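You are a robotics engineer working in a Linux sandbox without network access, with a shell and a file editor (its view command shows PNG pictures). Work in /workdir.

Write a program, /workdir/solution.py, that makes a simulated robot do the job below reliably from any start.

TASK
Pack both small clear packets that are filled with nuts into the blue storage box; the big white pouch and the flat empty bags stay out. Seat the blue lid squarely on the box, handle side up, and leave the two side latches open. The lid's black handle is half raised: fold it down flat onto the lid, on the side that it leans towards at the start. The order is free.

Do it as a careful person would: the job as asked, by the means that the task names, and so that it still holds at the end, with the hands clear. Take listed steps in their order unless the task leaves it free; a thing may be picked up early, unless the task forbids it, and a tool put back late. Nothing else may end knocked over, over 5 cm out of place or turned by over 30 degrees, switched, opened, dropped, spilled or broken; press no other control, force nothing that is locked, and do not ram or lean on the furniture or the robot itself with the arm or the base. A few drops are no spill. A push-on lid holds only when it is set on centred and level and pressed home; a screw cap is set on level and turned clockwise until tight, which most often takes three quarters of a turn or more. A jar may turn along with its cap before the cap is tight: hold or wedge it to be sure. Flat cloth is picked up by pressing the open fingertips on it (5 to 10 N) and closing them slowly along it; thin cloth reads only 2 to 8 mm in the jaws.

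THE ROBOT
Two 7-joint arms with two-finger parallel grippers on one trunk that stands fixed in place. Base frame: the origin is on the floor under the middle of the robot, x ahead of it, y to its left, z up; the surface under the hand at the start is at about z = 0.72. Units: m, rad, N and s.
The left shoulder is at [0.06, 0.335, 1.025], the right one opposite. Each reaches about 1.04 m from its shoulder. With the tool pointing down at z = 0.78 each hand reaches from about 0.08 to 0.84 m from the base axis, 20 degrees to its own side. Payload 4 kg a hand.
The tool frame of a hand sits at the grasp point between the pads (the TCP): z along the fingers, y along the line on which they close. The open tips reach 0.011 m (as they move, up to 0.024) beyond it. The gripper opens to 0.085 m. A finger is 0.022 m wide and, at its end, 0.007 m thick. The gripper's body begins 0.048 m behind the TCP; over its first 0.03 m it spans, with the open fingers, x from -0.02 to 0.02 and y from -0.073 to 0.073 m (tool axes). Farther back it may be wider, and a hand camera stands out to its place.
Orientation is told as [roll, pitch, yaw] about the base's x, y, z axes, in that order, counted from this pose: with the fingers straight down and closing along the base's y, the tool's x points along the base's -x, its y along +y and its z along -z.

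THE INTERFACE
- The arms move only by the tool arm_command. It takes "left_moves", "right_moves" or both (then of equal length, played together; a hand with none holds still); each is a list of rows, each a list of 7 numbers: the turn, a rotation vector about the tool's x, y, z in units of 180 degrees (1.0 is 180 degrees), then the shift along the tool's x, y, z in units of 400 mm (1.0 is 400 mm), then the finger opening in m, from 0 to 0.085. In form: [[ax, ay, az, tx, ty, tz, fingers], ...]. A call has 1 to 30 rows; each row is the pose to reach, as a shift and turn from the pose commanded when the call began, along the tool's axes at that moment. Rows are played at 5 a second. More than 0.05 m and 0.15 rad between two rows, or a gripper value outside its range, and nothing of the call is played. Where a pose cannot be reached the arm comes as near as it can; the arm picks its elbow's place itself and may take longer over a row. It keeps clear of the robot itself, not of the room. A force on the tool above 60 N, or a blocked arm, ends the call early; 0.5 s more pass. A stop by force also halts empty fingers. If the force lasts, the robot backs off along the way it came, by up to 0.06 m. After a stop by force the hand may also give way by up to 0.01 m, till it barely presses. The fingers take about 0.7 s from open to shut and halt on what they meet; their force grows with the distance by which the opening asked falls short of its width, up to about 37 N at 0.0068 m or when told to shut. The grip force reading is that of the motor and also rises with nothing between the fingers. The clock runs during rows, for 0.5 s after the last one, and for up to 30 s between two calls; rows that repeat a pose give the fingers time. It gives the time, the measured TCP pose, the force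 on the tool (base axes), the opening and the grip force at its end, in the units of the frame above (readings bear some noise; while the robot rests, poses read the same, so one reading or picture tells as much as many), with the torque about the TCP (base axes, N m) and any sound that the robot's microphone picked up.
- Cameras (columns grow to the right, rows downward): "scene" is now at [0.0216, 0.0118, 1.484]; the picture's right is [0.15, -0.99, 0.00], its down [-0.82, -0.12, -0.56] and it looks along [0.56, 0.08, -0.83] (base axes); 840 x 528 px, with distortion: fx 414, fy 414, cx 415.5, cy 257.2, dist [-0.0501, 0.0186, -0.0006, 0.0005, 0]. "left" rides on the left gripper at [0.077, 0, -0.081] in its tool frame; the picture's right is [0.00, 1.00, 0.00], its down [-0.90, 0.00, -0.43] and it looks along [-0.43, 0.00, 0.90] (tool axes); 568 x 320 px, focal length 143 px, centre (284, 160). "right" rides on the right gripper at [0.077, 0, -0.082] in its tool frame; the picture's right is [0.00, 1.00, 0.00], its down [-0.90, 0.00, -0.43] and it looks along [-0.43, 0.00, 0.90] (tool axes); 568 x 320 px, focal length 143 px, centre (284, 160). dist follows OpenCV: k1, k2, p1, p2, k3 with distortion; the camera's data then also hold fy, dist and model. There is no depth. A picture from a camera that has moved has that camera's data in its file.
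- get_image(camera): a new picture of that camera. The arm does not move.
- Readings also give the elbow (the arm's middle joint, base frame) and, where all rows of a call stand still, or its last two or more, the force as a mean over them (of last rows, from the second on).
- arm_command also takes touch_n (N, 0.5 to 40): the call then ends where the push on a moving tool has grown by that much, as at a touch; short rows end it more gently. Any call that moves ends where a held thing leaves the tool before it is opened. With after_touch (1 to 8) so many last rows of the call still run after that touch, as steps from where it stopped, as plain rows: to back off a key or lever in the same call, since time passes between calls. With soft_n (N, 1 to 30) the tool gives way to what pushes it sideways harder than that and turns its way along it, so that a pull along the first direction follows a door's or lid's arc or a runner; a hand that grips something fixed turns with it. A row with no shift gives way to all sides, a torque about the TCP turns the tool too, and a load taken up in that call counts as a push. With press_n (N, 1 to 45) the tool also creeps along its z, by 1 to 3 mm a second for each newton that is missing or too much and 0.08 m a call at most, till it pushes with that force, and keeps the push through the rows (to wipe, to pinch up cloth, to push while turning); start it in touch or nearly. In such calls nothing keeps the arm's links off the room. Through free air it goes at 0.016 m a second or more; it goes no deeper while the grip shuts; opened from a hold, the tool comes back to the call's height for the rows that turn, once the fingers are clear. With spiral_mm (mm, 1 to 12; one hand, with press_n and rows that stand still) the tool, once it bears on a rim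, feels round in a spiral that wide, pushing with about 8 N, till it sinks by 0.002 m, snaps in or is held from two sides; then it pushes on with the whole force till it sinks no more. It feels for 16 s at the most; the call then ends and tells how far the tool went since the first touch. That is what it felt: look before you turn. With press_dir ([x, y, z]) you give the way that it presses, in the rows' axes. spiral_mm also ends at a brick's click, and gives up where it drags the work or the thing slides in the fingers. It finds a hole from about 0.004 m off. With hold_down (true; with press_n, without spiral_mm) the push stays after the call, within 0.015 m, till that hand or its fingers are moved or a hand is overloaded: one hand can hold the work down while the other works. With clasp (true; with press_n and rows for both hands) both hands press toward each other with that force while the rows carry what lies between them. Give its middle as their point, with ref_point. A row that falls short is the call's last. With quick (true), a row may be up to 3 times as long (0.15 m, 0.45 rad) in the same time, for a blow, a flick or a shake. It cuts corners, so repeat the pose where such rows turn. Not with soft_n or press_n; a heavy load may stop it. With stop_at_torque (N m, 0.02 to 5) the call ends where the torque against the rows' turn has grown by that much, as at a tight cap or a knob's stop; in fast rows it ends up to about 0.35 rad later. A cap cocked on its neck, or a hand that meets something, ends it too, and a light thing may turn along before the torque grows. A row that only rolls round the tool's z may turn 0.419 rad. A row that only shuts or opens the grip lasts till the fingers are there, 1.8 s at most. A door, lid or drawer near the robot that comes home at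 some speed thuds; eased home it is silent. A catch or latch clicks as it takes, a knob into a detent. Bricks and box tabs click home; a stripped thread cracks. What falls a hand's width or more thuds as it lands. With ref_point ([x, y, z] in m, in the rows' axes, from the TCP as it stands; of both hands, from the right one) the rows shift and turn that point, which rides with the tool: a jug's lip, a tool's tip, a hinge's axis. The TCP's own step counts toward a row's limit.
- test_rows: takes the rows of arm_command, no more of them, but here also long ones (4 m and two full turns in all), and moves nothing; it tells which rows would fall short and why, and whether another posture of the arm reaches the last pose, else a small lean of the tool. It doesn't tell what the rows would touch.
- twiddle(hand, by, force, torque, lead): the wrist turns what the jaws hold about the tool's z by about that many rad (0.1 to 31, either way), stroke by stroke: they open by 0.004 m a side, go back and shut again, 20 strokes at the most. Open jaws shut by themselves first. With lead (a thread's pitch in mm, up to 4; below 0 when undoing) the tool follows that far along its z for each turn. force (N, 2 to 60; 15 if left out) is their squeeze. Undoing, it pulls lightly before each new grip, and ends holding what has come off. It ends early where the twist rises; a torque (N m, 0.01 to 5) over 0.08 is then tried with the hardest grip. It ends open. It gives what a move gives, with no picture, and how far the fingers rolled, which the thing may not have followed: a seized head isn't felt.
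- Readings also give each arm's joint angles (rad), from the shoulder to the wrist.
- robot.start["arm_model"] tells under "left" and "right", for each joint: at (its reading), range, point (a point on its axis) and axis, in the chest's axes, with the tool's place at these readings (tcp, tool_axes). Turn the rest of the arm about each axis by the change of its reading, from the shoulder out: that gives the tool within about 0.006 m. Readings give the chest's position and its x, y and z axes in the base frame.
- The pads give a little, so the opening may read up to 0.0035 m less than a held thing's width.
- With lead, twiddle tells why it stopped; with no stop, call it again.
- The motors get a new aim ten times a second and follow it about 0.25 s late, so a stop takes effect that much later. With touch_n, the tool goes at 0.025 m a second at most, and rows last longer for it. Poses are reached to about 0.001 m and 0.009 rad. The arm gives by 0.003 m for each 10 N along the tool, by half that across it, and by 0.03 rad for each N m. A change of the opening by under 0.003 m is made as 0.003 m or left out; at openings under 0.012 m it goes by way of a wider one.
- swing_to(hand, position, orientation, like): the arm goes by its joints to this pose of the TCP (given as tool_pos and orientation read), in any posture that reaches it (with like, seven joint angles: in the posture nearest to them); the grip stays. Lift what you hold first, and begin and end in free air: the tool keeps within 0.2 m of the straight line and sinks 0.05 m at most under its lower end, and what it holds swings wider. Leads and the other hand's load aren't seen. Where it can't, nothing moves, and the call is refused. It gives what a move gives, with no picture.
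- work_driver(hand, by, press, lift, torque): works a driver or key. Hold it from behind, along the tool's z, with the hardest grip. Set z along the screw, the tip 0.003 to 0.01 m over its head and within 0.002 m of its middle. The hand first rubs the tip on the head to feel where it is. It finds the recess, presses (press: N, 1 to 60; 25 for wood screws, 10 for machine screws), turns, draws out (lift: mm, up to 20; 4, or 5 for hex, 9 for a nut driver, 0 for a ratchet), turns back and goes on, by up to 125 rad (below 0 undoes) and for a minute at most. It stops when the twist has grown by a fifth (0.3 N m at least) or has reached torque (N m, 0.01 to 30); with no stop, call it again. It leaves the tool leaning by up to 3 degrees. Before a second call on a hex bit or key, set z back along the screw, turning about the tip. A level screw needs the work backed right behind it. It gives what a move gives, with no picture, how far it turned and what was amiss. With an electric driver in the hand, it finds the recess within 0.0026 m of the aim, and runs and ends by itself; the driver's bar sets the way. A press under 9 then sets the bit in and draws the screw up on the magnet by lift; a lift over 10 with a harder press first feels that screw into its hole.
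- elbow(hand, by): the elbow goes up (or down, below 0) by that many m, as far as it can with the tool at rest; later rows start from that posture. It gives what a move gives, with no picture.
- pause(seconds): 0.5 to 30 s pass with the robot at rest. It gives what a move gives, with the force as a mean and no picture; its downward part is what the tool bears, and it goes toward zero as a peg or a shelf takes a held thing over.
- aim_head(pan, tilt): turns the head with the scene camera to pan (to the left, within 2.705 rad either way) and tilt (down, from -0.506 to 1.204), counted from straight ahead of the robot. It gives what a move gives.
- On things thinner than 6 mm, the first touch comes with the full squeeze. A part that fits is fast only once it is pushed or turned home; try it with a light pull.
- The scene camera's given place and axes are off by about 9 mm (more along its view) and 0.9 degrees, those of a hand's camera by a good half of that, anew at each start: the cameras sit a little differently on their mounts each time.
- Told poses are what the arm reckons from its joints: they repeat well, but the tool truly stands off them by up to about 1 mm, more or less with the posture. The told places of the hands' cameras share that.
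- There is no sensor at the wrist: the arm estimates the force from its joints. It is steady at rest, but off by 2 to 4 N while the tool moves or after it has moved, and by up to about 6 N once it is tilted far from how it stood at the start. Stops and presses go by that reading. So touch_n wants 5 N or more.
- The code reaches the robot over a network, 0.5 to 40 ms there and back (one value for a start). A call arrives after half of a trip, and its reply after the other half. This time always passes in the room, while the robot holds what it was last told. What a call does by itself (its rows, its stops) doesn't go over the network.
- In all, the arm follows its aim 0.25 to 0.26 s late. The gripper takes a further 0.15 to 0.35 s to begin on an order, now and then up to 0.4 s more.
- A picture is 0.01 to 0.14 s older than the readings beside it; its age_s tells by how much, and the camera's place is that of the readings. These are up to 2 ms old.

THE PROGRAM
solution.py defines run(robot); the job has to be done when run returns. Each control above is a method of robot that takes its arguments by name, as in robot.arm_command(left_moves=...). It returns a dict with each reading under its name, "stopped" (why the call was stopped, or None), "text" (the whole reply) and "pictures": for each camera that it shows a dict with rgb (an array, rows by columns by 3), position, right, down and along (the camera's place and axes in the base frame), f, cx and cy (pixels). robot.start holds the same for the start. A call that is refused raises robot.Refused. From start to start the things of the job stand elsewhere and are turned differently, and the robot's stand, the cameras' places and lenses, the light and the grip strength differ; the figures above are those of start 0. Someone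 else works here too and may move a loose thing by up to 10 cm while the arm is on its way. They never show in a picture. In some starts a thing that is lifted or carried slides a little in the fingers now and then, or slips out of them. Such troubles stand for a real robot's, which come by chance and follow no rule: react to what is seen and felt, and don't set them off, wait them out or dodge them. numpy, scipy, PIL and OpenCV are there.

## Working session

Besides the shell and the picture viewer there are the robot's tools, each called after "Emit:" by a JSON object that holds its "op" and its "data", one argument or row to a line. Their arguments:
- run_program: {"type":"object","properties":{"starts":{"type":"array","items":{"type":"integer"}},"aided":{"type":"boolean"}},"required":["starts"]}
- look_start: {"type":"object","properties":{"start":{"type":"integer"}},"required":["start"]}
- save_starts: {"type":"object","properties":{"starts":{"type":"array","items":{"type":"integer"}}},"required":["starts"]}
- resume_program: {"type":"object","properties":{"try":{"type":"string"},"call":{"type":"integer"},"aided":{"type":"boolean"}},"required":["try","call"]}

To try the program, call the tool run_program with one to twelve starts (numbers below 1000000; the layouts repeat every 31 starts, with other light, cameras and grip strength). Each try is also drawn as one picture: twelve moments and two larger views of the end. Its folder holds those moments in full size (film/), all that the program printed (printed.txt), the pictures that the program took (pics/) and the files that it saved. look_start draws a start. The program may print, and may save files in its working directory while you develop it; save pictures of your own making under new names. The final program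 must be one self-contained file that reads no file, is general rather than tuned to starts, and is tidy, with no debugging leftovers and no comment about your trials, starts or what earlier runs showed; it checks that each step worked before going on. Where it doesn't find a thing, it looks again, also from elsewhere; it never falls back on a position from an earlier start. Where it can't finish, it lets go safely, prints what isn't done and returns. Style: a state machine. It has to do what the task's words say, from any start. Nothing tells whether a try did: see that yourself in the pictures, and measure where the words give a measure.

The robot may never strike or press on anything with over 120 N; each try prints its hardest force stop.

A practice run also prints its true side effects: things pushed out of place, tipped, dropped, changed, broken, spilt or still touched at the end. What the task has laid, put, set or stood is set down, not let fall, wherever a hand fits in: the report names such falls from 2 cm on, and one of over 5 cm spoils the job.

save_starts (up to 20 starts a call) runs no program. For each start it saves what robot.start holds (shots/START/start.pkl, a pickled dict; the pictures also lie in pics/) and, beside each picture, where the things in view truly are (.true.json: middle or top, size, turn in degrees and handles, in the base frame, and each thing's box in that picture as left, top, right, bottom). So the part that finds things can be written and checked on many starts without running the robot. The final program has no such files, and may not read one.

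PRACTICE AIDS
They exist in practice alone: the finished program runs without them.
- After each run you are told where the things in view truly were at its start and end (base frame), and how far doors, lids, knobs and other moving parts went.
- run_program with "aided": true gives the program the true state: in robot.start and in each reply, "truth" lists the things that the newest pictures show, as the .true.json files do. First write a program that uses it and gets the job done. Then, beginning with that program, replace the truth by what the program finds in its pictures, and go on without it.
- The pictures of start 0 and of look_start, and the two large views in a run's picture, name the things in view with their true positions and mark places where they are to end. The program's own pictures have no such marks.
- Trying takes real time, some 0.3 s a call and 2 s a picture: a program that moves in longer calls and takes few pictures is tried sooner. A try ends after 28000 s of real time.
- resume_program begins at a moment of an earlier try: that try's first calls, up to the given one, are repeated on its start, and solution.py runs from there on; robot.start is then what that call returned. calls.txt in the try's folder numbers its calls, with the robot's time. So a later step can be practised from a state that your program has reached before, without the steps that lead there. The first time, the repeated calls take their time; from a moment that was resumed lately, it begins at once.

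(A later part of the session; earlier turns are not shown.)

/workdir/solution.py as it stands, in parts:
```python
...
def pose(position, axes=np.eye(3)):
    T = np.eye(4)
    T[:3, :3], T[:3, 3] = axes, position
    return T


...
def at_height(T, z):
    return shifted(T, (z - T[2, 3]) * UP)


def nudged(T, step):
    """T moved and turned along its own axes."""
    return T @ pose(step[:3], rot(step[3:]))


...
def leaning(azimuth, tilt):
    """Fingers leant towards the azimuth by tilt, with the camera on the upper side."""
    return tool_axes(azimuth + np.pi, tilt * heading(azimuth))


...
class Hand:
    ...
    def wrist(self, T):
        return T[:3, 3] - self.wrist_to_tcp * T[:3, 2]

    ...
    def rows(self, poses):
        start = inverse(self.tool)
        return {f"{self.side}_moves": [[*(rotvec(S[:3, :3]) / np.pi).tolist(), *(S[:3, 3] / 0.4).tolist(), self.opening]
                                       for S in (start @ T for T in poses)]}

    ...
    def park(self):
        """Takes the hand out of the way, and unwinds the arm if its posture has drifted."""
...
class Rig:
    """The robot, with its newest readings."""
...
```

```bash
cd /workdir; grep -h JOINTS runs/019_*/log.txt | cut -c1-200 | head -40; for s in 32 44; do grep -B9 -A6 "^PICK_LID:" runs/019_start$s/log.txt | sed 's/ \[\[.*//' | cut -c1-170; done; for s in 32 35 39 44 6; do grep "^#" runs/019_start$s/log.txt | tail -2 | sed 's/ \[.*//' | tr '\n' ';'; echo; done
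```

```text
   #82 JOINTS right [ 0.54  0.69 -0.66  2.39  2.06  0.82 -1.21] elbow [ 0.29 -0.2   1.35] (0.366 -0.017 0.8165 y103.4 t35.2) []
   #92 JOINTS left [ 0.97  0.66  0.12  2.11  0.97  0.11 -0.39] elbow [0.21 0.12 1.36] (0.394 -0.002 0.7752 y-84.8 t20.4) []
   #93 JOINTS left [ 0.97  0.66  0.12  2.11  0.97  0.11 -0.39] elbow [0.21 0.12 1.36] (0.394 -0.002 0.7751 y-84.9 t20.4) []
   #11 JOINTS left [ 0.68  0.74  0.38  1.83  0.27  0.06 -0.73] elbow [0.29 0.15 1.33] (0.650 0.140 0.8279 y-0.2 t34.9) []
   #82 JOINTS left [ 1.54  0.77  0.57  2.06  1.15  0.13 -2.35] elbow [0.07 0.04 1.32] (0.397 -0.058 0.8001 y4.6 t34.9) []
   #83 JOINTS left [ 1.56  0.89  0.68  2.02  1.16  0.   -2.38] elbow [0.07 0.   1.29] (0.418 -0.061 0.7724 y4.7 t34.9) []
   #84 JOINTS left [ 1.56  0.89  0.68  2.02  1.15  0.   -2.38] elbow [0.07 0.   1.29] (0.418 -0.061 0.7723 y4.7 t35.1) []
   #3 JOINTS right [ 1.65 -0.44  2.02  1.69  0.42  1.28  0.74] elbow [ 0.09 -0.5   1.41] (0.380 -0.580 1.0099 y26.5 t0.2) []
   #12 JOINTS left [ 0.82  0.69  0.48  2.    0.35 -0.04 -0.87] elbow [0.25 0.14 1.35] (0.597 0.140 0.8294 y-0.4 t34.9) []
   #11 JOINTS left [ 0.56  0.64  0.45  2.1   0.63 -0.19 -0.93] elbow [0.28 0.2  1.36] (0.601 0.240 0.8316 y0.2 t34.9) []
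   #81 JOINTS left [-0.12  0.56 -0.52  2.46  0.69 -0.31  0.68] elbow [0.28 0.36 1.38] (0.379 0.098 0.8340 y-100.1 t35.6) []
   #82 JOINTS left [ 0.04  0.76 -0.3   2.48  0.59 -0.53  0.86] elbow [0.35 0.32 1.33] (0.378 0.097 0.7741 y-100.4 t35.4) []
   #83 JOINTS left [ 0.04  0.76 -0.29  2.48  0.58 -0.54  0.87] elbow [0.35 0.32 1.33] (0.377 0.098 0.7732 y-100.4 t35.4) []
   #84 JOINTS left [-0.15  0.61 -0.43  2.52  0.74 -0.4   0.75] elbow [0.3  0.37 1.37] (0.366 0.125 0.8144 y-100.4 t35.4) []
   #36 JOINTS left [ 0.48  0.67 -0.08  2.33  0.32  0.15 -0.2 ] elbow [0.3  0.22 1.35] (0.322 0.174 0.7341 y-37.5 t0.0) []
   #78 JOINTS left [ 0.77  0.57 -0.38  2.42  2.1   0.64 -1.54] elbow [0.23 0.18 1.38] (0.354 0.022 0.8235 y-92.7 t34.7) []
   #80 JOINTS left [ 0.74  0.66 -0.39  2.39  2.2   0.69 -1.59] elbow [0.26 0.16 1.36] (0.366 0.016 0.8009 y-93.2 t34.7) []
   #52 scene box sup 0.91 (0.810 0.095 0.7201 y-82.0 t0.0) err -0.1 -0.8 0.1 y-0.0
   #52 find_packets [('(0.768 0.486 0.7400 y150.0 t0.0)', 0.38)]
#52 t=124 PICK_LID handle 54/54.8
   plan right cost 0.76 grip (0.909 -0.209 0.7722 y88.4 t29.5) to (0.415 0.000 0.7200 y98.0 t0.0)
   #54 right lid sup 0.98 (0.934 -0.210 0.7208 y83.6 t0.3) err -0.4 -1.1 0.8 y-0.4
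   #56 right lid sup 1.00 (0.933 -0.208 0.7212 y83.6 t0.3) err -1.2 0.7 1.2 y-0.4
   plan right cost 0.76 grip (0.910 -0.207 0.7732 y88.3 t29.7) to (0.415 0.000 0.7200 y98.0 t0.0)
   #58 right lid sup 0.82 (0.933 -0.208 0.7210 y83.7 t0.3) err -1.1 0.6 1.0 y-0.3
   #60 right (0.907 -0.205 0.7685 y88.1 t29.6) F=[ 0.2 -0.7 -3.4] w=0.0305 g=0.1 stop=
PICK_LID: the hand met something on its way to the handle
#60 t=144 RECOVER handle 56/54.8
#60 t=144 SURVEY handle 56/54.8
   #62 scene lid sup 1.00 (0.933 -0.208 0.7211 y83.7 t0.3) err -1.1 0.5 1.1 y-0.3
   #62 scene box sup 0.91 (0.810 0.096 0.7202 y-82.0 t0.0) err -0.1 -0.5 0.2 y0.0
   #62 find_packets [('(0.768 0.486 0.7400 y150.0 t0.0)', 0.38)]
#62 t=149 PICK_LID handle 55/54.8
   #53 find_packets [('(0.796 0.244 0.7400 y37.5 t0.0)', 0.32)]
#53 t=122 PICK_LID handle 56/54.8
   plan right cost 0.87 grip (0.914 -0.090 0.7723 y131.7 t35.0) to (0.400 0.095 0.7200 y90.0 t0.0)
   #55 right lid sup 0.95 (0.928 -0.073 0.7222 y140.5 t0.1) err -0.7 -2.5 2.2 y0.5
   #57 right lid sup 1.00 (0.929 -0.072 0.7221 y140.5 t0.0) err -0.1 -2.1 2.1 y0.5
   plan right cost 0.87 grip (0.913 -0.089 0.7737 y131.7 t35.0) to (0.400 0.095 0.7200 y90.0 t0.0)
   #59 right lid sup 0.65 (0.929 -0.072 0.7219 y140.5 t0.1) err -0.2 -2.3 1.9 y0.5
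   #61 right (0.912 -0.090 0.7705 y131.7 t34.7) F=[-1.  -1.   1.6] w=0.0299 g=0.0 stop=
   #62 right (0.912 -0.090 0.7703 y131.7 t34.7) F=[-0.9 -0.8  1.4] w=0.0000 g=30.3 stop=
PICK_LID: the handle is not between the fingers
#62 t=146 RECOVER handle 56/53.9
#62 t=146 SURVEY handle 56/53.9
   #63 right (0.382 -0.582 1.0069 y28.1 t0.1) F=[-1.8  0.1  1.6] w=0.0000 g=30.6 stop=
   #64 scene lid sup 0.90 (0.885 -0.012 0.7202 y141.2 t0.2) err 1.7 -2.2 0.2 y0.2
   #64 scene box sup 0.94 (0.752 0.237 0.7201 y90.1 t0.0) err 0.7 -2.1 0.1 y0.1
   #64 find_packets [('(0.798 0.244 0.7400 y45.0 t0.0)', 0.3)]
#115 t=235 FOLD_HANDLE handle 64/62.7;#119 t=246 CHECK_LID handle 64/-0.0;
#103 t=212 FOLD_HANDLE handle 54/53.4;#107 t=220 CHECK_LID handle 54/-0.0;
#104 t=218 FOLD_HANDLE handle 54/53.1;#108 t=226 CHECK_LID handle 54/-0.0;
#115 t=241 FOLD_HANDLE handle 58/56.7;#119 t=250 CHECK_LID handle 58/-0.0;
#101 t=211 FOLD_HANDLE handle 62/61.2;#105 t=221 CHECK_LID handle 62/-0.0;
```

```bash
cd /workdir; sed -n '/REST_LID/,$p' runs/019_start6/log.txt | sed 's/ \[\[.*//' | cut -c1-150 | grep -v find_pack | head -70
```

```text
#64 t=151 REST_LID handle 54/54.5
   #65 right (0.389 0.006 0.9524 y93.6 t15.0) F=[-0.3 -0.5 -0.4] w=0.0092 g=32.8 stop=
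   #67 right lid sup 0.73 (0.409 0.011 0.8998 y95.4 t0.1) err -0.0 0.3 -1.2 y-0.6
   #67 scene lid sup 0.84 (0.409 0.011 0.8996 y95.4 t0.2) err -0.2 0.4 -1.4 y-0.6
   #67 scene lid sup 0.84 (0.407 0.011 0.9018 y95.5 t0.4) err -2.2 0.3 0.8 y-0.5
   #67 right lid sup 0.72 (0.409 0.011 0.8996 y95.5 t0.2) err -0.2 0.5 -1.4 y-0.5
   #68 right (0.390 0.005 0.8327 y94.1 t15.3) F=[-0.5  0.   0.6] w=0.0092 g=32.8 stop=
   #69 right (0.391 0.004 0.7730 y93.8 t14.8) F=[-1.  -0.4  3.5] w=0.0092 g=32.4 stop=
#71 t=163 SURVEY handle 54/59.5
   #73 scene lid sup 1.00 (0.408 0.009 0.7209 y95.8 t0.7) err 0.1 0.5 0.9 y-0.2
   #73 scene box sup 0.90 (0.897 0.107 0.7200 y-84.4 t0.1) err -0.5 -0.0 -0.0 y0.6
#73 t=169 PICK_LID handle 58/59.5
   plan left cost 0.70 grip (0.386 0.009 0.7735 y-92.8 t34.3) to (0.897 0.107 0.8330 y95.6 t0.1)
   #75 left lid sup 0.93 (0.408 0.009 0.7208 y95.9 t0.3) err -0.2 0.0 0.8 y-0.1
   #77 left lid sup 1.00 (0.407 0.009 0.7209 y95.9 t0.3) err -0.6 0.0 0.9 y-0.1
   plan left cost 0.70 grip (0.385 0.008 0.7733 y-92.9 t34.7) to (0.897 0.107 0.8330 y95.6 t0.1)
   #78 JOINTS left [ 0.77  0.57 -0.38  2.42  2.1   0.64 -1.54] elbow [0.23 0.18 1.38] (0.354 0.022 0.8235 y-92.7 t34.7) []
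   #79 left lid sup 0.80 (0.407 0.009 0.7202 y95.8 t0.1) err -0.8 0.0 0.2 y-0.2
   #80 JOINTS left [ 0.74  0.66 -0.39  2.39  2.2   0.69 -1.59] elbow [0.26 0.16 1.36] (0.366 0.016 0.8009 y-93.2 t34.7) []
   #81 left (0.385 0.009 0.7729 y-93.2 t35.1) F=[-0.7  0.   3.3] w=0.0304 g=0.0 stop=
   #82 left (0.385 0.009 0.7728 y-93.2 t35.1) F=[-0.9 -0.2  3.4] w=0.0092 g=32.6 stop=
   #83 left (0.385 0.009 0.8029 y-93.2 t35.1) F=[-0.5 -0.1 -2.5] w=0.0092 g=32.9 stop=
   #84 left (0.385 0.008 0.9530 y-93.2 t34.9) F=[ 0.3 -0.5  0.7] w=0.0092 g=32.6 stop=
   #86 left lid sup 0.62 (0.403 0.007 0.8968 y95.6 t4.4) err -0.7 -0.7 -0.2 y0.6
   #86 scene lid sup 0.64 (0.403 0.007 0.8966 y95.5 t4.3) err -1.1 -0.7 -0.4 y0.5
   #86 scene lid sup 0.65 (0.402 0.008 0.8952 y95.4 t4.1) err -1.7 -0.3 -1.8 y0.4
   #86 left lid sup 0.62 (0.403 0.007 0.8966 y95.5 t4.3) err -1.1 -0.7 -0.4 y0.5
#86 t=193 SEAT_LID handle 58/61.1
   #87 left (0.875 0.109 0.9569 y-94.2 t39.1) F=[-1.2  0.2  0.7] w=0.0092 g=32.6 stop=
   #89 left lid sup 0.63 (0.897 0.109 0.9018 y95.7 t0.1) err -0.4 -0.1 -1.2 y-0.3
   #89 scene lid sup 0.60 (0.897 0.109 0.9018 y95.6 t0.1) err -0.3 -0.1 -1.2 y-0.4
   #89 scene lid sup 0.60 (0.897 0.109 0.9014 y95.4 t0.5) err 0.2 -0.0 -1.6 y-0.6
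   #89 left lid sup 0.63 (0.897 0.109 0.9018 y95.6 t0.1) err -0.3 -0.1 -1.2 y-0.4
   #90 left (0.874 0.107 0.9057 y-94.3 t39.1) F=[ 0.5 -1.5  2.4] w=0.0092 g=32.8 stop=
   #92 left lid sup 0.57 (0.896 0.107 0.8509 y95.6 t0.1) err 0.1 -0.2 -1.1 y0.6
   #92 scene lid sup 0.45 (0.896 0.107 0.8508 y95.6 t0.1) err 0.1 -0.2 -1.2 y0.6
   #92 scene lid sup 0.46 (0.897 0.107 0.8494 y95.1 t0.9) err 0.6 -0.2 -2.6 y0.1
   #92 left lid sup 0.57 (0.896 0.107 0.8507 y95.6 t0.0) err 0.0 -0.3 -1.3 y0.6
   #93 left (0.875 0.108 0.8870 y-94.1 t38.8) F=[ 0.2 -0.7  2.5] w=0.0092 g=32.8 stop=
   #95 left lid sup 0.56 (0.897 0.108 0.8320 y95.6 t0.3) err -0.2 -0.3 -1.0 y-0.4
   #95 scene lid sup 0.41 (0.897 0.108 0.8320 y95.6 t0.3) err -0.2 -0.4 -1.0 y-0.4
   #95 scene lid sup 0.41 (0.897 0.108 0.8317 y95.2 t0.2) err 0.4 -0.3 -1.3 y-0.8
   #95 left lid sup 0.56 (0.897 0.108 0.8320 y95.6 t0.3) err -0.2 -0.4 -1.0 y-0.4
#97 t=206 CHECK_LID handle 58/61.2 []
   #99 left lid sup 0.71 (0.896 0.108 0.8310 y95.5 t0.6) err -1.3 -0.1 -2.0 y-0.5
   #101 left lid sup 0.80 (0.896 0.108 0.8319 y95.5 t0.6) err -0.9 -0.4 -1.1 y-0.5
#101 t=211 FOLD_HANDLE handle 62/61.2 []
   #102 left (0.825 0.112 0.9488 y16.0 t22.7) F=[-0.2 -0.5  2.1] w=0.0000 g=26.1 stop=
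   #103 left (0.874 0.108 0.9302 y-16.0 t29.9) F=[-1.2 -0.6  1.3] w=0.0000 g=26.2 stop=
   #104 left (0.855 0.105 0.8769 y-16.2 t29.8) F=[-0.7 -0.1  2.9] w=0.0000 g=26.8 stop=
   #105 left (0.854 0.105 0.9158 y-16.3 t29.7) F=[-0.7 -1.   1.6] w=0.0000 g=26.6 stop=
#105 t=221 CHECK_LID handle 62/-0.0 []
   #107 left lid sup 0.72 (0.899 0.107 0.8313 y95.6 t0.5) err -2.5 -1.1 -1.7 y-0.4
   #109 left lid sup 0.73 (0.899 0.108 0.8313 y95.5 t0.4) err -2.2 -0.5 -1.7 y-0.5
   #110 left (0.827 0.111 0.9462 y16.1 t22.2) F=[ 0.7 -1.2  1.1] w=0.0852 g=0.3 stop=
   #111 left lid sup 0.82 (0.899 0.107 0.8305 y95.4 t0.5) err -2.0 -1.4 -2.5 y-0.6
```

```bash
cd /workdir; cat src/[0-9]*.py > solution.py; cat >> solution.py <<'EOF'

def run(robot):
    rig = Rig(robot); hand = rig.hands[0]
    for h in rig.hands: h.park()
    for x, y in ((0.40, -0.1), (0.40, -0.03), (0.40, 0.04), (0.40, 0.1), (0.36, 0.0)):
        out = []
        for tilt in (35, 40, 45, 50, 55, 60):
            T = nudged(pose([x, y, 0.772], leaning(0.0, np.radians(tilt))), [0, 0, -0.06, 0, 0, 0])
            r = robot.test_rows(**hand.rows([at_height(T, 0.95), T]))
            w = hand.wrist(T)
            t = r["text"].replace("\n", " ")
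            out.append("%d: wx %.2f d %.3f %s" % (tilt, w[0], np.linalg.norm(w - hand.shoulder), t[:130]))
        print(x, y); print("\n".join(out))
EOF
```

```text
(no output)
```

Emit:
{"op": "run_program", "data": {
  "starts": [5],
  "aided": true
}}

```text
start 5: the program ran to its end; ended at 11 s after 32 calls; force stops 0; side effects: none; picture: runs/020_start5/film.png
truly, at the start (base frame, m): nut packet middle [0.651, 0.189, 0.75], turned -90.0 degrees; storage box middle [0.971, 0.128, 0.78], turned 177.0 degrees; nut packet middle [0.425, 0.001, 0.73], turned 106.0 degrees; storage box lid middle [0.98, -0.153, 0.73], turned -9.0 degrees; storage box handle middle [0.983, -0.138, 0.759], turned to 54.8 degrees (shut 0.0, open 180.0); small zip bag middle [0.58, -0.208, 0.722]
truly, at the end (base frame, m): nut packet middle [0.651, 0.189, 0.75], turned -90.0 degrees; storage box middle [0.971, 0.128, 0.78], turned 177.0 degrees; nut packet middle [0.425, 0.001, 0.73], turned 106.0 degrees; storage box lid middle [0.98, -0.153, 0.73], turned -9.0 degrees; storage box handle middle [0.983, -0.138, 0.759], turned to 54.8 degrees (shut 0.0, open 180.0); flour scoop middle [0.6, -0.58, 0.736], turned -86.0 degrees; small zip bag middle [0.572, 0.384, 0.722]; kitchen scale tare button middle [0.674, -0.465, 0.739], slid to -0.0 (shut 0.0, open 0.002); small zip bag middle [0.582, -0.318, 0.722]; bowl middle [0.694, 0.403, 0.756], turned -90.0 degrees; spoon middle [0.696, 0.37, 0.769], turned 94.0 degrees
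truly, parts that move: storage box handle turns from 0 (shut) to 180 (open) degrees: 54.8 at the start, 54.8 to 54.8 on the way, 54.8 at the end; kitchen scale tare button slides from 0 (shut) to 2 (open) mm: -0 at the start, -0 to -0 on the way, -0 at the end
0.4 -0.1
35: wx 0.19 d 0.457 every row is in reach
40: wx 0.16 d 0.448 every row is in reach
45: wx 0.14 d 0.442 every row is in reach
50: wx 0.12 d 0.439 every row is in reach
55: wx 0.10 d 0.439 every row is in reach
60: wx 0.08 d 0.441 every row is in reach
0.4 -0.03
35: wx 0.19 d 0.390 every row is in reach
40: wx 0.16 d 0.381 every row is in reach
45: wx 0.14 d 0.374 every row is in reach
50: wx 0.12 d 0.370 every row is in reach
55: wx 0.10 d 0.369 every row is in reach
60: wx 0.08 d 0.372 every row is in reach
0.4 0.04
35: wx 0.19 d 0.326 every row is in reach
40: wx 0.16 d 0.314 every row is in reach
45: wx 0.14 d 0.306 every row is in reach
50: wx 0.12 d 0.301 every row is in reach
55: wx 0.10 d 0.300 left hand would fall short: row 2 (row 2: joint 3, 7 at its end (1 is at the shoulder); short by 0.051 m and 0.0 rad; another post
60: wx 0.08 d 0.304 left hand would fall short: row 1, 2 (row 1: joint 4 at its end (1 is at the shoulder); short by 0.218 m and 0.471 rad; another po
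0.4 0.1
35: wx 0.19 d 0.273 every row is in reach
40: wx 0.16 d 0.258 every row is in reach
45: wx 0.14 d 0.248 every row is in reach
50: wx 0.12 d 0.243 left hand would fall short: row 2 (row 2: the arm would meet the robot's body; short by 0.07 m and 0.0 rad; another posture of the
55: wx 0.10 d 0.242 left hand would fall short: row 1, 2 (row 1: joint 4 at its end (1 is at the shoulder); short by 0.177 m and 0.384 rad; another po
60: wx 0.08 d 0.246 left hand would fall short: row 1, 2 (row 1: joint 4 at its end (1 is at the shoulder); short by 0.205 m and 0.471 rad; another po
0.36 0.0
35: wx 0.15 d 0.350 every row is in reach
40: wx 0.12 d 0.342 every row is in reach
45: wx 0.10 d 0.338 every row is in reach
50: wx 0.08 d 0.336 every row is in reach
55: wx 0.06 d 0.338 left hand would fall short: row 2 (row 2: the arm would meet the robot's body; short by 0.024 m and 0.0 rad; another posture of th
60: wx 0.04 d 0.343 left hand would fall short: row 1, 2 (row 1: joint 4 at its end (1 is at the shoulder); short by 0.232 m and 0.454 rad; another po
```

```bash
cd /workdir; ls; wc -l src/*.py; cat src/10_geometry.py src/20_hand.py
```

```text
__pycache__
build.sh
dev
pics
runs
shots
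solution.py
src
start0
summ.py
  123 src/10_geometry.py
  163 src/20_hand.py
  215 src/30_vision.py
   29 src/35_handle.py
  100 src/40_packets.py
  179 src/50_planning.py
  140 src/60_scene.py
  398 src/70_job.py
 1347 total
import copy
import functools
import itertools
from collections import namedtuple
from enum import Enum, auto

import cv2
import numpy as np
from scipy import ndimage
from scipy.spatial.transform import Rotation

# ---------------------------------------------------------------- geometry
# A pose is a 4 x 4 matrix in the base frame.  Units: m, rad, N.

TABLE_Z = 0.72
UP = np.array([0.0, 0.0, 1.0])
TOOL_DOWN = np.diag([-1.0, 1.0, -1.0])


def unit(v):
    return np.asarray(v, float) / np.linalg.norm(v, axis=-1, keepdims=True)


def rot(vector):
    return cv2.Rodrigues(np.asarray(vector, float))[0]


def rotvec(matrix):
    return Rotation.from_matrix(matrix).as_rotvec()


def wrap(angle, period=2 * np.pi):
    return (angle + period / 2) % period - period / 2


def pose(position, axes=np.eye(3)):
    T = np.eye(4)
    T[:3, :3], T[:3, 3] = axes, position
    return T


def flat_pose(x, y, z, yaw):
    return pose([x, y, z], rot(yaw * UP))


def inverse(T):
    return pose(-T[:3, :3].T @ T[:3, 3], T[:3, :3].T)


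def apply(T, points):
    return np.asarray(points, float) @ T[:3, :3].T + T[:3, 3]


def shifted(T, shift):
    """T moved along the base's axes."""
    return pose(T[:3, 3] + shift, T[:3, :3])


def at_height(T, z):
    return shifted(T, (z - T[2, 3]) * UP)


def nudged(T, step):
    """T moved and turned along its own axes."""
    return T @ pose(step[:3], rot(step[3:]))


def yaw_of(T):
    return np.arctan2(T[1, 0], T[0, 0])


def tilt_of(T):
    return np.arccos(min(1.0, abs(T[2, 2])))


def gap(A, B):
    """Distance and angle between two poses."""
    return np.linalg.norm(A[:3, 3] - B[:3, 3]), np.linalg.norm(rotvec(A[:3, :3].T @ B[:3, :3]))


def heading(azimuth):
    return np.array([np.cos(azimuth), np.sin(azimuth)])


def tool_axes(yaw, lean=(0.0, 0.0)):
    """Fingers down, turned by yaw, then leant to point along the level vector lean (rad)."""
    return rot([lean[1], -lean[0], 0.0]) @ rot(yaw * UP) @ TOOL_DOWN


def leaning(azimuth, tilt):
    """Fingers leant towards the azimuth by tilt, with the camera on the upper side."""
    return tool_axes(azimuth + np.pi, tilt * heading(azimuth))


def yaw_and_lean(T):
    """The inverse of tool_axes."""
    z = T[:3, 2]
    lean = z[:2] / max(np.hypot(*z[:2]), 1e-9) * np.arccos(np.clip(-z[2], -1, 1))
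    return yaw_of(rot([-lean[1], lean[0], 0.0]) @ T[:3, :3] @ TOOL_DOWN), lean


def outline_distance(x, y, half_x, half_y, radius):
    """Signed distance from a rounded rectangle, negative inside."""
    a, b = np.abs(x) - half_x + radius, np.abs(y) - half_y + radius
    return np.hypot(np.maximum(a, 0), np.maximum(b, 0)) + np.minimum(np.maximum(a, b), 0) - radius


def outline(half_x, half_y, radius, z, per_side=28, per_corner=4):
    """Points round a rounded rectangle at height z, and their outward normals."""
    points, normals = [], []
    corners = [np.array([sx * (half_x - radius), sy * (half_y - radius)])
               for sx, sy in ((1, -1), (1, 1), (-1, 1), (-1, -1))]
    for side in range(4):
        a, b = corners[side], corners[(side + 1) % 4]
        spots = [(a + (b - a) * t, side) for t in np.linspace(0, 1, per_side)]
        spots += [(b, side + (k + 1) / (per_corner + 1)) for k in range(per_corner)]
        for centre, quarter in spots:
            normal = heading(quarter * np.pi / 2)
            points.append([*(centre + radius * normal), z])
            normals.append([*normal, 0.0])
    return np.array(points), np.array(normals)


# ---------------------------------------------------------------- arms

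class Trouble(Exception):
    """A step did not go as planned."""


class Hand:
    """One arm: its readings, its reach and its moves."""

    ROLL_STOP = -0.25        # roll at which the last joint has its stop
    PARK = (0.38, 0.58, 1.01)
    POSTURE = (-0.65, 0.3, 0.0, 1.65, 0.0, 1.2, 1.1)    # of the parked arm, with room for every joint
    TRAVEL_Z = 0.95          # a hand this high clears everything on the table

    def __init__(self, rig, side):
        self.rig, self.side = rig, side
        self.sign = 1 if side == "left" else -1
        model = rig.robot.start["arm_model"][side]
        points = np.array(model["point"])
        self.shoulder = points[1] + rig.robot.start["chest position"]
        self.length = np.linalg.norm(points[3] - points[1]) + np.linalg.norm(points[5] - points[3])
        self.wrist_to_tcp = np.linalg.norm(points[5] - model["tcp"])
        self.opening = 0.085

    def reading(self, name):
        return self.rig.last[f"{self.side}_{name}"]

    @property
    def tool(self):
        turn = Rotation.from_euler("xyz", self.reading("orientation")).as_matrix()
        return pose(self.reading("tool_pos"), turn @ TOOL_DOWN)

    def wrist(self, T):
        return T[:3, 3] - self.wrist_to_tcp * T[:3, 2]

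    def slack(self, T, shifts=0.0):
        """How much farther the wrist could stretch at the pose T, or at T moved by each of the shifts."""
        return self.length - np.linalg.norm(self.wrist(T) + shifts - self.shoulder, axis=-1)

    def drawn_in(self, T):
        """T, moved level towards the shoulder if it is too far out."""
        x, y, z = self.wrist(T) - self.shoulder
        excess = np.hypot(x, y) - np.sqrt(max((self.length - 0.008) ** 2 - z * z, 0))
        return shifted(T, -max(excess, 0) * unit([x, y, 0.0]))

    def bearing(self, position):
        return np.arctan2(position[1] - self.shoulder[1], position[0] - self.shoulder[0])

    def roll(self, T):
        """The tool's turn from the wrist's stop, 0 to 2 pi; near pi the camera is on the far side."""
        bearing = self.bearing(self.wrist(T))
        return (self.sign * (yaw_and_lean(T)[0] - bearing) - self.ROLL_STOP) % (2 * np.pi)

    def roll_room(self, T):
        return np.pi - abs(self.roll(T) - np.pi)

    def turn(self, A, B):
        """The change of yaw from A to B that does not pass the wrist's stop."""
        short = wrap(yaw_and_lean(B)[0] - yaw_and_lean(A)[0])
        return short + 2 * np.pi * round((self.sign * (self.roll(B) - self.roll(A)) - short) / (2 * np.pi))

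    def between(self, A, B, stride, level=False):
        """Poses from A to B; with level the hand turns about the vertical, so its load stays level."""
        (yaw, lean_a), lean_b = yaw_and_lean(A), yaw_and_lean(B)[1]
        distance, angle = gap(A, B)
        turn = self.turn(A, B) if angle > 0.3 else wrap(yaw_and_lean(B)[0] - yaw)
        spin = turn if level else 0.0
        lean_b = rot(-spin * UP)[:2, :2] @ lean_b
        sweep = np.hypot(turn, np.linalg.norm(lean_b - lean_a))
        count = int(np.ceil(max(distance / stride, sweep / min(0.125, 5 * stride), 1)))
        return [pose(A[:3, 3] + t * (B[:3, 3] - A[:3, 3]),
                     rot(t * spin * UP) @ tool_axes(yaw + t * (turn - spin), lean_a + t * (lean_b - lean_a)))
                for t in np.arange(1, count + 1) / count]

    def route(self, goals, stride, level=False):
        ends = [self.tool] + [self.drawn_in(goal) for goal in goals]
        return [self.drawn_in(T) for A, B in zip(ends, ends[1:]) for T in self.between(A, B, stride, level)]

    def rows(self, poses):
        start = inverse(self.tool)
        return {f"{self.side}_moves": [[*(rotvec(S[:3, :3]) / np.pi).tolist(), *(S[:3, 3] / 0.4).tolist(), self.opening]
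                                       for S in (start @ T for T in poses)]}

    def play(self, poses, **options):
        """Runs through the poses; returns why the arm stopped early, or None."""
        for first in range(0, len(poses), 30):
            stopped = self.rig.call("arm_command", **self.rows(poses[first:first + 30]), **options)["stopped"]
            if stopped:
                return stopped
        return None

    def still_ahead(self, poses):
        return poses[np.argmin([gap(T, self.tool)[0] + 0.1 * gap(T, self.tool)[1] for T in poses]):]

    def go(self, *goals, stride=0.035, level=False):
        """A move through free air, which has to arrive."""
        poses = self.route(goals, stride, level)
        for _ in range(2):
            stopped = self.play(poses)
            distance, angle = gap(self.tool, poses[-1])
            if not stopped and distance < 0.015 and angle < 0.06:
                return
            harmless = not stopped or (self.opening > 0 and "left the tool" in stopped)    # open fingers lose nothing
            if not harmless:
                break
            poses = self.still_ahead(poses)
        raise Trouble(f"the {self.side} hand did not arrive: {stopped or 'it fell short'}")

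    def travel(self, goal, **options):
        """Goes to the goal, over the things on the table unless it is close by."""
        distance, angle = gap(self.tool, goal)
        over = [at_height(T, self.TRAVEL_Z) for T in (self.tool, goal) if T[2, 3] < self.TRAVEL_Z]
        self.go(*(over if distance > 0.025 or angle > 0.2 else []), goal, **options)

    def feel(self, *goals, force=7.0, stride=0.005):
        """A slow move that ends at a touch.  The force is an estimate, so an early touch has to recur."""
        poses, touch = self.route(goals, stride), None
        while self.play(poses, touch_n=force):
            poses = self.still_ahead(poses)[1:]
            if len(poses) * stride < 0.012 or (touch is not None and gap(touch, self.tool)[0] < 0.004):
                break
            touch = self.tool

    def grip(self, opening):
        self.opening = float(opening)
        self.rig.call("arm_command", **{f"{self.side}_moves": [[0.0] * 6 + [self.opening]] * 2})
        return self.reading("grip_width")

    def park(self):
        """Takes the hand out of the way, and unwinds the arm if its posture has drifted."""
        position = np.array(self.PARK) * [1, self.sign, 1]
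        yaw = wrap(self.bearing(position) + self.sign * 2.0)
        if np.linalg.norm(self.tool[:3, 3] - position) > 0.02:
            lifted = at_height(self.tool, max(self.tool[2, 3], self.TRAVEL_Z))
            self.play(self.route([lifted, pose(position, tool_axes(yaw))], 0.035))
        if np.abs(np.subtract(self.reading("joint angles"), self.POSTURE)).max() > 1.0 and self.tool[2, 3] > self.TRAVEL_Z:
            self.rig.call("swing_to", hand=self.side, position=position.tolist(), orientation=[0.0, 0.0, yaw],
                          like=list(self.POSTURE))
        if np.linalg.norm(self.tool[:3, 3] - position) > 0.05:
            raise Trouble(f"the {self.side} hand cannot get out of the way")


class Rig:
    """The robot, with its newest readings."""

    def __init__(self, robot):
        self.robot, self.last = robot, robot.start
        self.hands = [Hand(self, "left"), Hand(self, "right")]
        self.balance = {camera: white_balance(data["rgb"]) for camera, data in robot.start["pictures"].items()}

    def call(self, name, **arguments):
        try:
            reply = getattr(self.robot, name)(**arguments)
        except self.robot.Refused as refusal:
            raise Trouble(f"{name} was refused: {refusal}")
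        if "left_tool_pos" in reply:
            self.last = reply
        return reply

    def picture(self, camera):
        return Picture(camera, self.call("get_image", camera=camera)["pictures"][camera], self.balance[camera])
```

```bash
cd /workdir; cat src/30_vision.py src/35_handle.py
```

```text
# ---------------------------------------------------------------- seeing

def white_balance(rgb):
    """Gains that make the commonest light colour of a picture grey."""
    colours = rgb[::2, ::2].reshape(-1, 3).astype(float)
    light = colours.mean(1)
    cast = np.log(colours[(light > np.percentile(light, 60)) & (colours.max(1) < 240)] + 1)
    cast -= cast.mean(1, keepdims=True)
    middle = np.median(cast, axis=0)
    for radius in (0.15, 0.08, 0.05):
        near = np.linalg.norm(cast - middle, axis=1) < radius
        middle = np.median(cast[near], axis=0) if near.any() else middle
    return np.exp(-np.clip(middle, -0.15, 0.15))


class Picture:
    """One camera picture; view is the camera's pose, as well as it is known."""

    def __init__(self, camera, data, balance):
        self.camera = camera
        self.rgb = (data["rgb"] * balance).astype(np.float32)
        axes = np.column_stack([data["right"], data["down"], data["along"]])
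        self.told = self.view = pose(data["position"], Rotation.from_matrix(axes).as_matrix())
        self.focal = np.array([data["f"], data.get("fy", data["f"])], float)
        self.centre = np.array([data["cx"], data["cy"]], float) - 0.5
        self.distortion = data.get("dist", np.zeros(5))

    def pixels(self, points):
        """Pixels of points in the camera's frame; those out of view are marked far outside."""
        depth = np.maximum(points[..., 2], 1e-3)
        x, y = points[..., 0] / depth, points[..., 1] / depth
        k1, k2, p1, p2, k3 = self.distortion
        r2 = np.minimum(x * x + y * y, 9.0)
        gain = 1 + r2 * (k1 + r2 * (k2 + r2 * k3))
        uv = np.stack([x * gain + 2 * p1 * x * y + p2 * (r2 + 2 * x * x),
                       y * gain + 2 * p2 * x * y + p1 * (r2 + 2 * y * y)], -1) * self.focal + self.centre
        return np.where(r2[..., None] < 9.0, uv, -1000.0)

    def project(self, points):
        return self.pixels(apply(inverse(self.view), points))

    def contains(self, uv, border=2):
        height, width = self.rgb.shape[:2]
        return np.all((uv >= border) & (uv <= np.array([width, height]) - 1 - border), axis=-1)

    def colours(self, uv):
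        """Colours at a two-dimensional array of pixels; black outside the picture."""
        return cv2.remap(self.rgb, uv.astype(np.float32), None, cv2.INTER_LINEAR)

    def from_above(self, grid, z):
        """The picture laid on the level plane z at the grid's points, and where it covers that plane."""
        uv = self.project(np.dstack([grid, np.full(grid.shape[:2], z)]))
        return self.colours(uv), self.contains(uv)


def plane_grid(centre, half, cell):
    """Points (x, y) round centre; rows run along x and columns along y."""
    axes = [c + cell * np.arange(-round(h / cell), round(h / cell) + 1) for c, h in zip(centre, half)]
    return np.dstack(np.meshgrid(*axes, indexing="ij"))


def blueness(rgb):
    """0 for what is not the blue plastic, 1 for what is."""
    r, g, b = rgb[..., 0], rgb[..., 1], rgb[..., 2]
    return np.clip(((2 * b - r - g) / (2 * b + r + g + 24) - 0.04) / 0.07, 0, 1)


def peaks(score, count, apart):
    """Indices of the highest separate peaks of an array."""
    tops = np.argwhere(score == ndimage.maximum_filter(score, apart))
    return [tuple(i) for i in tops[np.argsort(-score[tuple(tops.T)])[:count]]]


class Shape:
    """A blue thing as a stack of rounded rectangles (half x, half y, radius, z), the top one first."""

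    def __init__(self, *sizes, skip=0.0):
        """The outline is not used within skip of the middle of the short sides."""
        self.sizes = sizes
        top, normals = outline(*sizes[0])
        plain = np.abs(top[:, 1]) >= skip
        self.rings, self.normals = np.array([outline(*size)[0][plain] for size in sizes]), normals[plain]

    def silhouette(self, eye):
        """Points on the outline as seen from eye (own frame), with their outward normals."""
        rays = self.rings - eye
        outermost = np.argmax(np.arctan2(np.sum(rays * self.normals, -1), -rays[..., 2]), axis=0)
        return self.rings[outermost, np.arange(len(outermost))], self.normals


# Box and lid have their origin in the middle of their foot, and x along their long sides.
BOX_HEIGHT = 0.12
BOX_RIM = (0.1185, 0.0995, 0.0256)
BOX_FOOT = (0.0952, 0.0762, 0.016)
LID_HEIGHT = 0.016
LID_RIM = (0.124, 0.105, 0.0263)
LID_TOP = (0.1228, 0.1041, 0.026)
BOX = Shape((*BOX_RIM, BOX_HEIGHT), (*BOX_RIM, BOX_HEIGHT - 0.0065), (*BOX_FOOT, 0.0), skip=0.04)
LID = Shape((*LID_TOP, LID_HEIGHT), (*LID_RIM, 0.0))


def blue_edges(picture, uv, outward, reach):
    """How far along outward (pixels) the blue ends near each point; NaN where no such edge is."""
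    along = outward[:, None, ::-1] * [-1, 1]

    def profile(steps):
        lines = uv[:, None] + steps[..., None] * outward[:, None]
        return np.mean([picture.colours(lines + k * along) for k in (-1, 0, 1)], axis=0)

    steps = np.arange(-reach - 3, reach + 4.51, 0.5)
    blue = blueness(profile(steps[None]))
    drop = np.minimum(blue[:, :-15], blue[:, 3:-12]) - np.maximum(blue[:, 15:], blue[:, 12:-3])
    best = np.argmax(drop - 0.3 * np.abs(blue[:, 7:-8] - 0.5) - 0.1 * np.abs(steps[6:-9]) / reach, axis=1)
    offset = steps[best + 6]
    for _ in range(2):
        window = profile(offset[:, None] + np.arange(-2, 2.01, 0.5))
        chroma = 2 * window[..., 2] - window[..., 0] - window[..., 1]
        share = (chroma - chroma[:, -1:]) / np.maximum(chroma[:, :1] - chroma[:, -1:], 1)
        offset = offset + 0.5 * (np.clip(share, 0, 1).sum(1) - 4.5)
    found = (drop[np.arange(len(uv)), best] > 0.55) & picture.contains(uv + offset[:, None] * outward, 5)
    return np.where(found, offset, np.nan)


Fit = namedtuple("Fit", "picture name place mount covariance support")


class Tracker:
    """Kalman filter over the cameras' mounting errors and the poses of box and lid."""

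    SLOTS = {name: slice(6 * i, 6 * i + 6) for i, name in enumerate(("left", "right", "scene", "box", "lid"))}

    def __init__(self):
        hand, head = [0.0035, 0.0035, 0.005] + [0.005] * 3, [0.005, 0.005, 0.009] + [0.01] * 3
        self.poses = {name: np.eye(4) for name in self.SLOTS}
        self.covariance = np.diag(np.square(hand + hand + head + [1.0] * 12))

    def aim(self, picture):
        picture.view = picture.told @ self.poses[picture.camera]
        return picture

    def fit(self, picture, name, shape, guess=None, spread=None, reach=0.012):
        """Fits a shape's outline.  With guess and spread, what was known of its pose is dropped."""
        thing, camera = self.SLOTS[name], self.SLOTS[picture.camera]
        prior = np.zeros((37, 37))
        prior[:30, :30] = self.covariance
        prior[30:, 30:] = np.diag(np.square([0.0005] * 3 + [0.001] * 3 + [0.3]))    # this picture's own errors
        if guess is None:
            guess = self.poses[name]
        else:
            prior[thing, :] = prior[:, thing] = 0
            prior[thing, thing] = np.diag(np.square(spread))
        information, state = np.linalg.inv(prior), np.zeros(37)
        pixel = np.linalg.norm(guess[:3, 3] - picture.told[:3, 3]) / picture.focal[0]
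        widest = int(np.clip(reach / pixel, 3, 24))
        for window in [widest] * 2 + [max(3, widest // 2)] * 2 + [max(3, widest // 4), 3, 2, 2]:
            view = nudged(nudged(picture.told @ self.poses[picture.camera], state[camera]), state[30:36])
            seen = inverse(view) @ nudged(guess, state[thing])
            own, normals = shape.silhouette(inverse(seen)[:3, 3])
            points = apply(seen, own)
            uv = picture.pixels(points)
            along = picture.pixels(apply(seen, own + 0.001 * np.cross(UP, normals))) - uv
            outward = unit(along[:, ::-1] * [-1, 1] + 1e-9)
            offset = blue_edges(picture, uv, outward, window) - state[36]
            used = np.isfinite(offset)
            by_point = np.stack([np.sum((picture.pixels(points + 1e-4 * axis) - uv) * outward, -1) / 1e-4
                                 for axis in np.eye(3)], -1)[used]
            by_own = by_point @ seen[:3, :3]
            J = np.zeros((used.sum(), 37))
            J[:, thing] = np.hstack([by_own, np.cross(own[used], by_own)])
            J[:, camera] = J[:, 30:36] = -np.hstack([by_point, np.cross(points[used], by_point)])
            J[:, 36] = 1
            miss, step = offset[used], np.zeros(37)
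            for _ in range(3):
                weight = 1 / (1 + ((miss - J @ step) / (0.3 * window)) ** 2) ** 2
                normal = information + (J.T * weight) @ J
                step = np.linalg.solve(normal, (J.T * weight) @ miss - information @ state)
            state += step
        support = np.sum(np.abs(miss - J @ step) < 0.8) / len(shape.normals)
        return Fit(picture, name, nudged(guess, state[thing]), state[:30], np.linalg.inv(normal)[:30, :30], support)

    def expect(self, name, place, spread):
        """Sets what is known of a thing's pose."""
        thing = self.SLOTS[name]
        self.poses[name] = place
        self.covariance[thing, :] = self.covariance[:, thing] = 0
        self.covariance[thing, thing] = np.diag(np.square(spread))

    def accept(self, fit):
        for name, slot in self.SLOTS.items():
            self.poses[name] = nudged(self.poses[name], fit.mount[slot])
        self.poses[fit.name], self.covariance = fit.place, fit.covariance
        self.aim(fit.picture)


def search_blue(picture, shape, base_z, centre, half, count=4):
    """Likely poses of a level shape whose foot is at base_z, from how its rings lie on the blue."""
    cell = 0.005
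    grid = plane_grid(centre, np.add(half, 0.17), cell)
    patch = plane_grid((0, 0), (0.17, 0.17), cell)
    yaws = np.arange(0, np.pi, np.pi / 30)
    score = np.zeros((len(yaws), *grid.shape[:2]), np.float32)
    for *size, z in (shape.sizes[0], shape.sizes[-1]):
        colours, covered = picture.from_above(grid, base_z + z)
        other = ((1 - blueness(colours)) * covered).astype(np.float32)
        blue = covered.astype(np.float32) - other
        for k, yaw in enumerate(yaws):
            local = patch @ rot(yaw * UP)[:2, :2]
            distance = outline_distance(local[..., 0], local[..., 1], *size)
            inner, outer = (distance > -0.025) & (distance < 0), (distance > 0) & (distance < 0.015)
            score[k] += cv2.filter2D(blue - other, -1, (inner / inner.sum()).astype(np.float32))
            score[k] -= cv2.filter2D(blue, -1, (outer / outer.sum()).astype(np.float32))
    score[:, np.any(np.abs(grid - centre) > half, axis=-1)] = -9
    return [flat_pose(*grid[i, j], base_z, yaws[k]) for k, i, j in peaks(score, count, 7)]


HANDLE_RADIUS = 0.037      # from the hinge, which runs along the lid's x, to the bar
BAR_RADIUS = 0.0055


def handle_point(angle, x=0.0, radius=HANDLE_RADIUS):
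    """A point of the handle in the lid's frame; at angle 0 the handle lies flat towards +y."""
    return np.stack(np.broadcast_arrays(x, radius * np.cos(angle), LID_HEIGHT + radius * np.sin(angle)), -1)


def handle_angle(pictures, lid):
    """The angle at which the handle best covers a grey line on the blue lid, and how clear that line is."""
    x = np.linspace(-0.062, 0.062, 41)
    angles = np.radians(np.arange(-8.0, 189.0))
    line = apply(lid, handle_point(angles[:, None], x, np.interp(np.abs(x), [0.047, 0.066], [HANDLE_RADIUS, 0.014])))
    score = np.zeros(len(angles))
    for picture in pictures:
        across = unit(np.cross(np.gradient(line, axis=1), line - picture.view[:3, 3]))

        def tint(*offsets):
            rgb = np.mean([picture.colours(picture.project(line + offset * across)) for offset in offsets], axis=0)
            return np.maximum(rgb[..., 2] - rgb[..., 0], 0) / (rgb[..., 2] + rgb[..., 0] + 24)

        flanks = np.minimum(tint(-0.011, -0.008), tint(0.008, 0.011))
        ridge = np.maximum(flanks - tint(-0.004, -0.002, 0.0, 0.002, 0.004), 0)
        score += ridge.mean(1) / (np.median(flanks) + 0.05) / len(pictures)
    best = np.argmax(ndimage.gaussian_filter1d(score, 2.0))
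    return angles[best], score[best]
```

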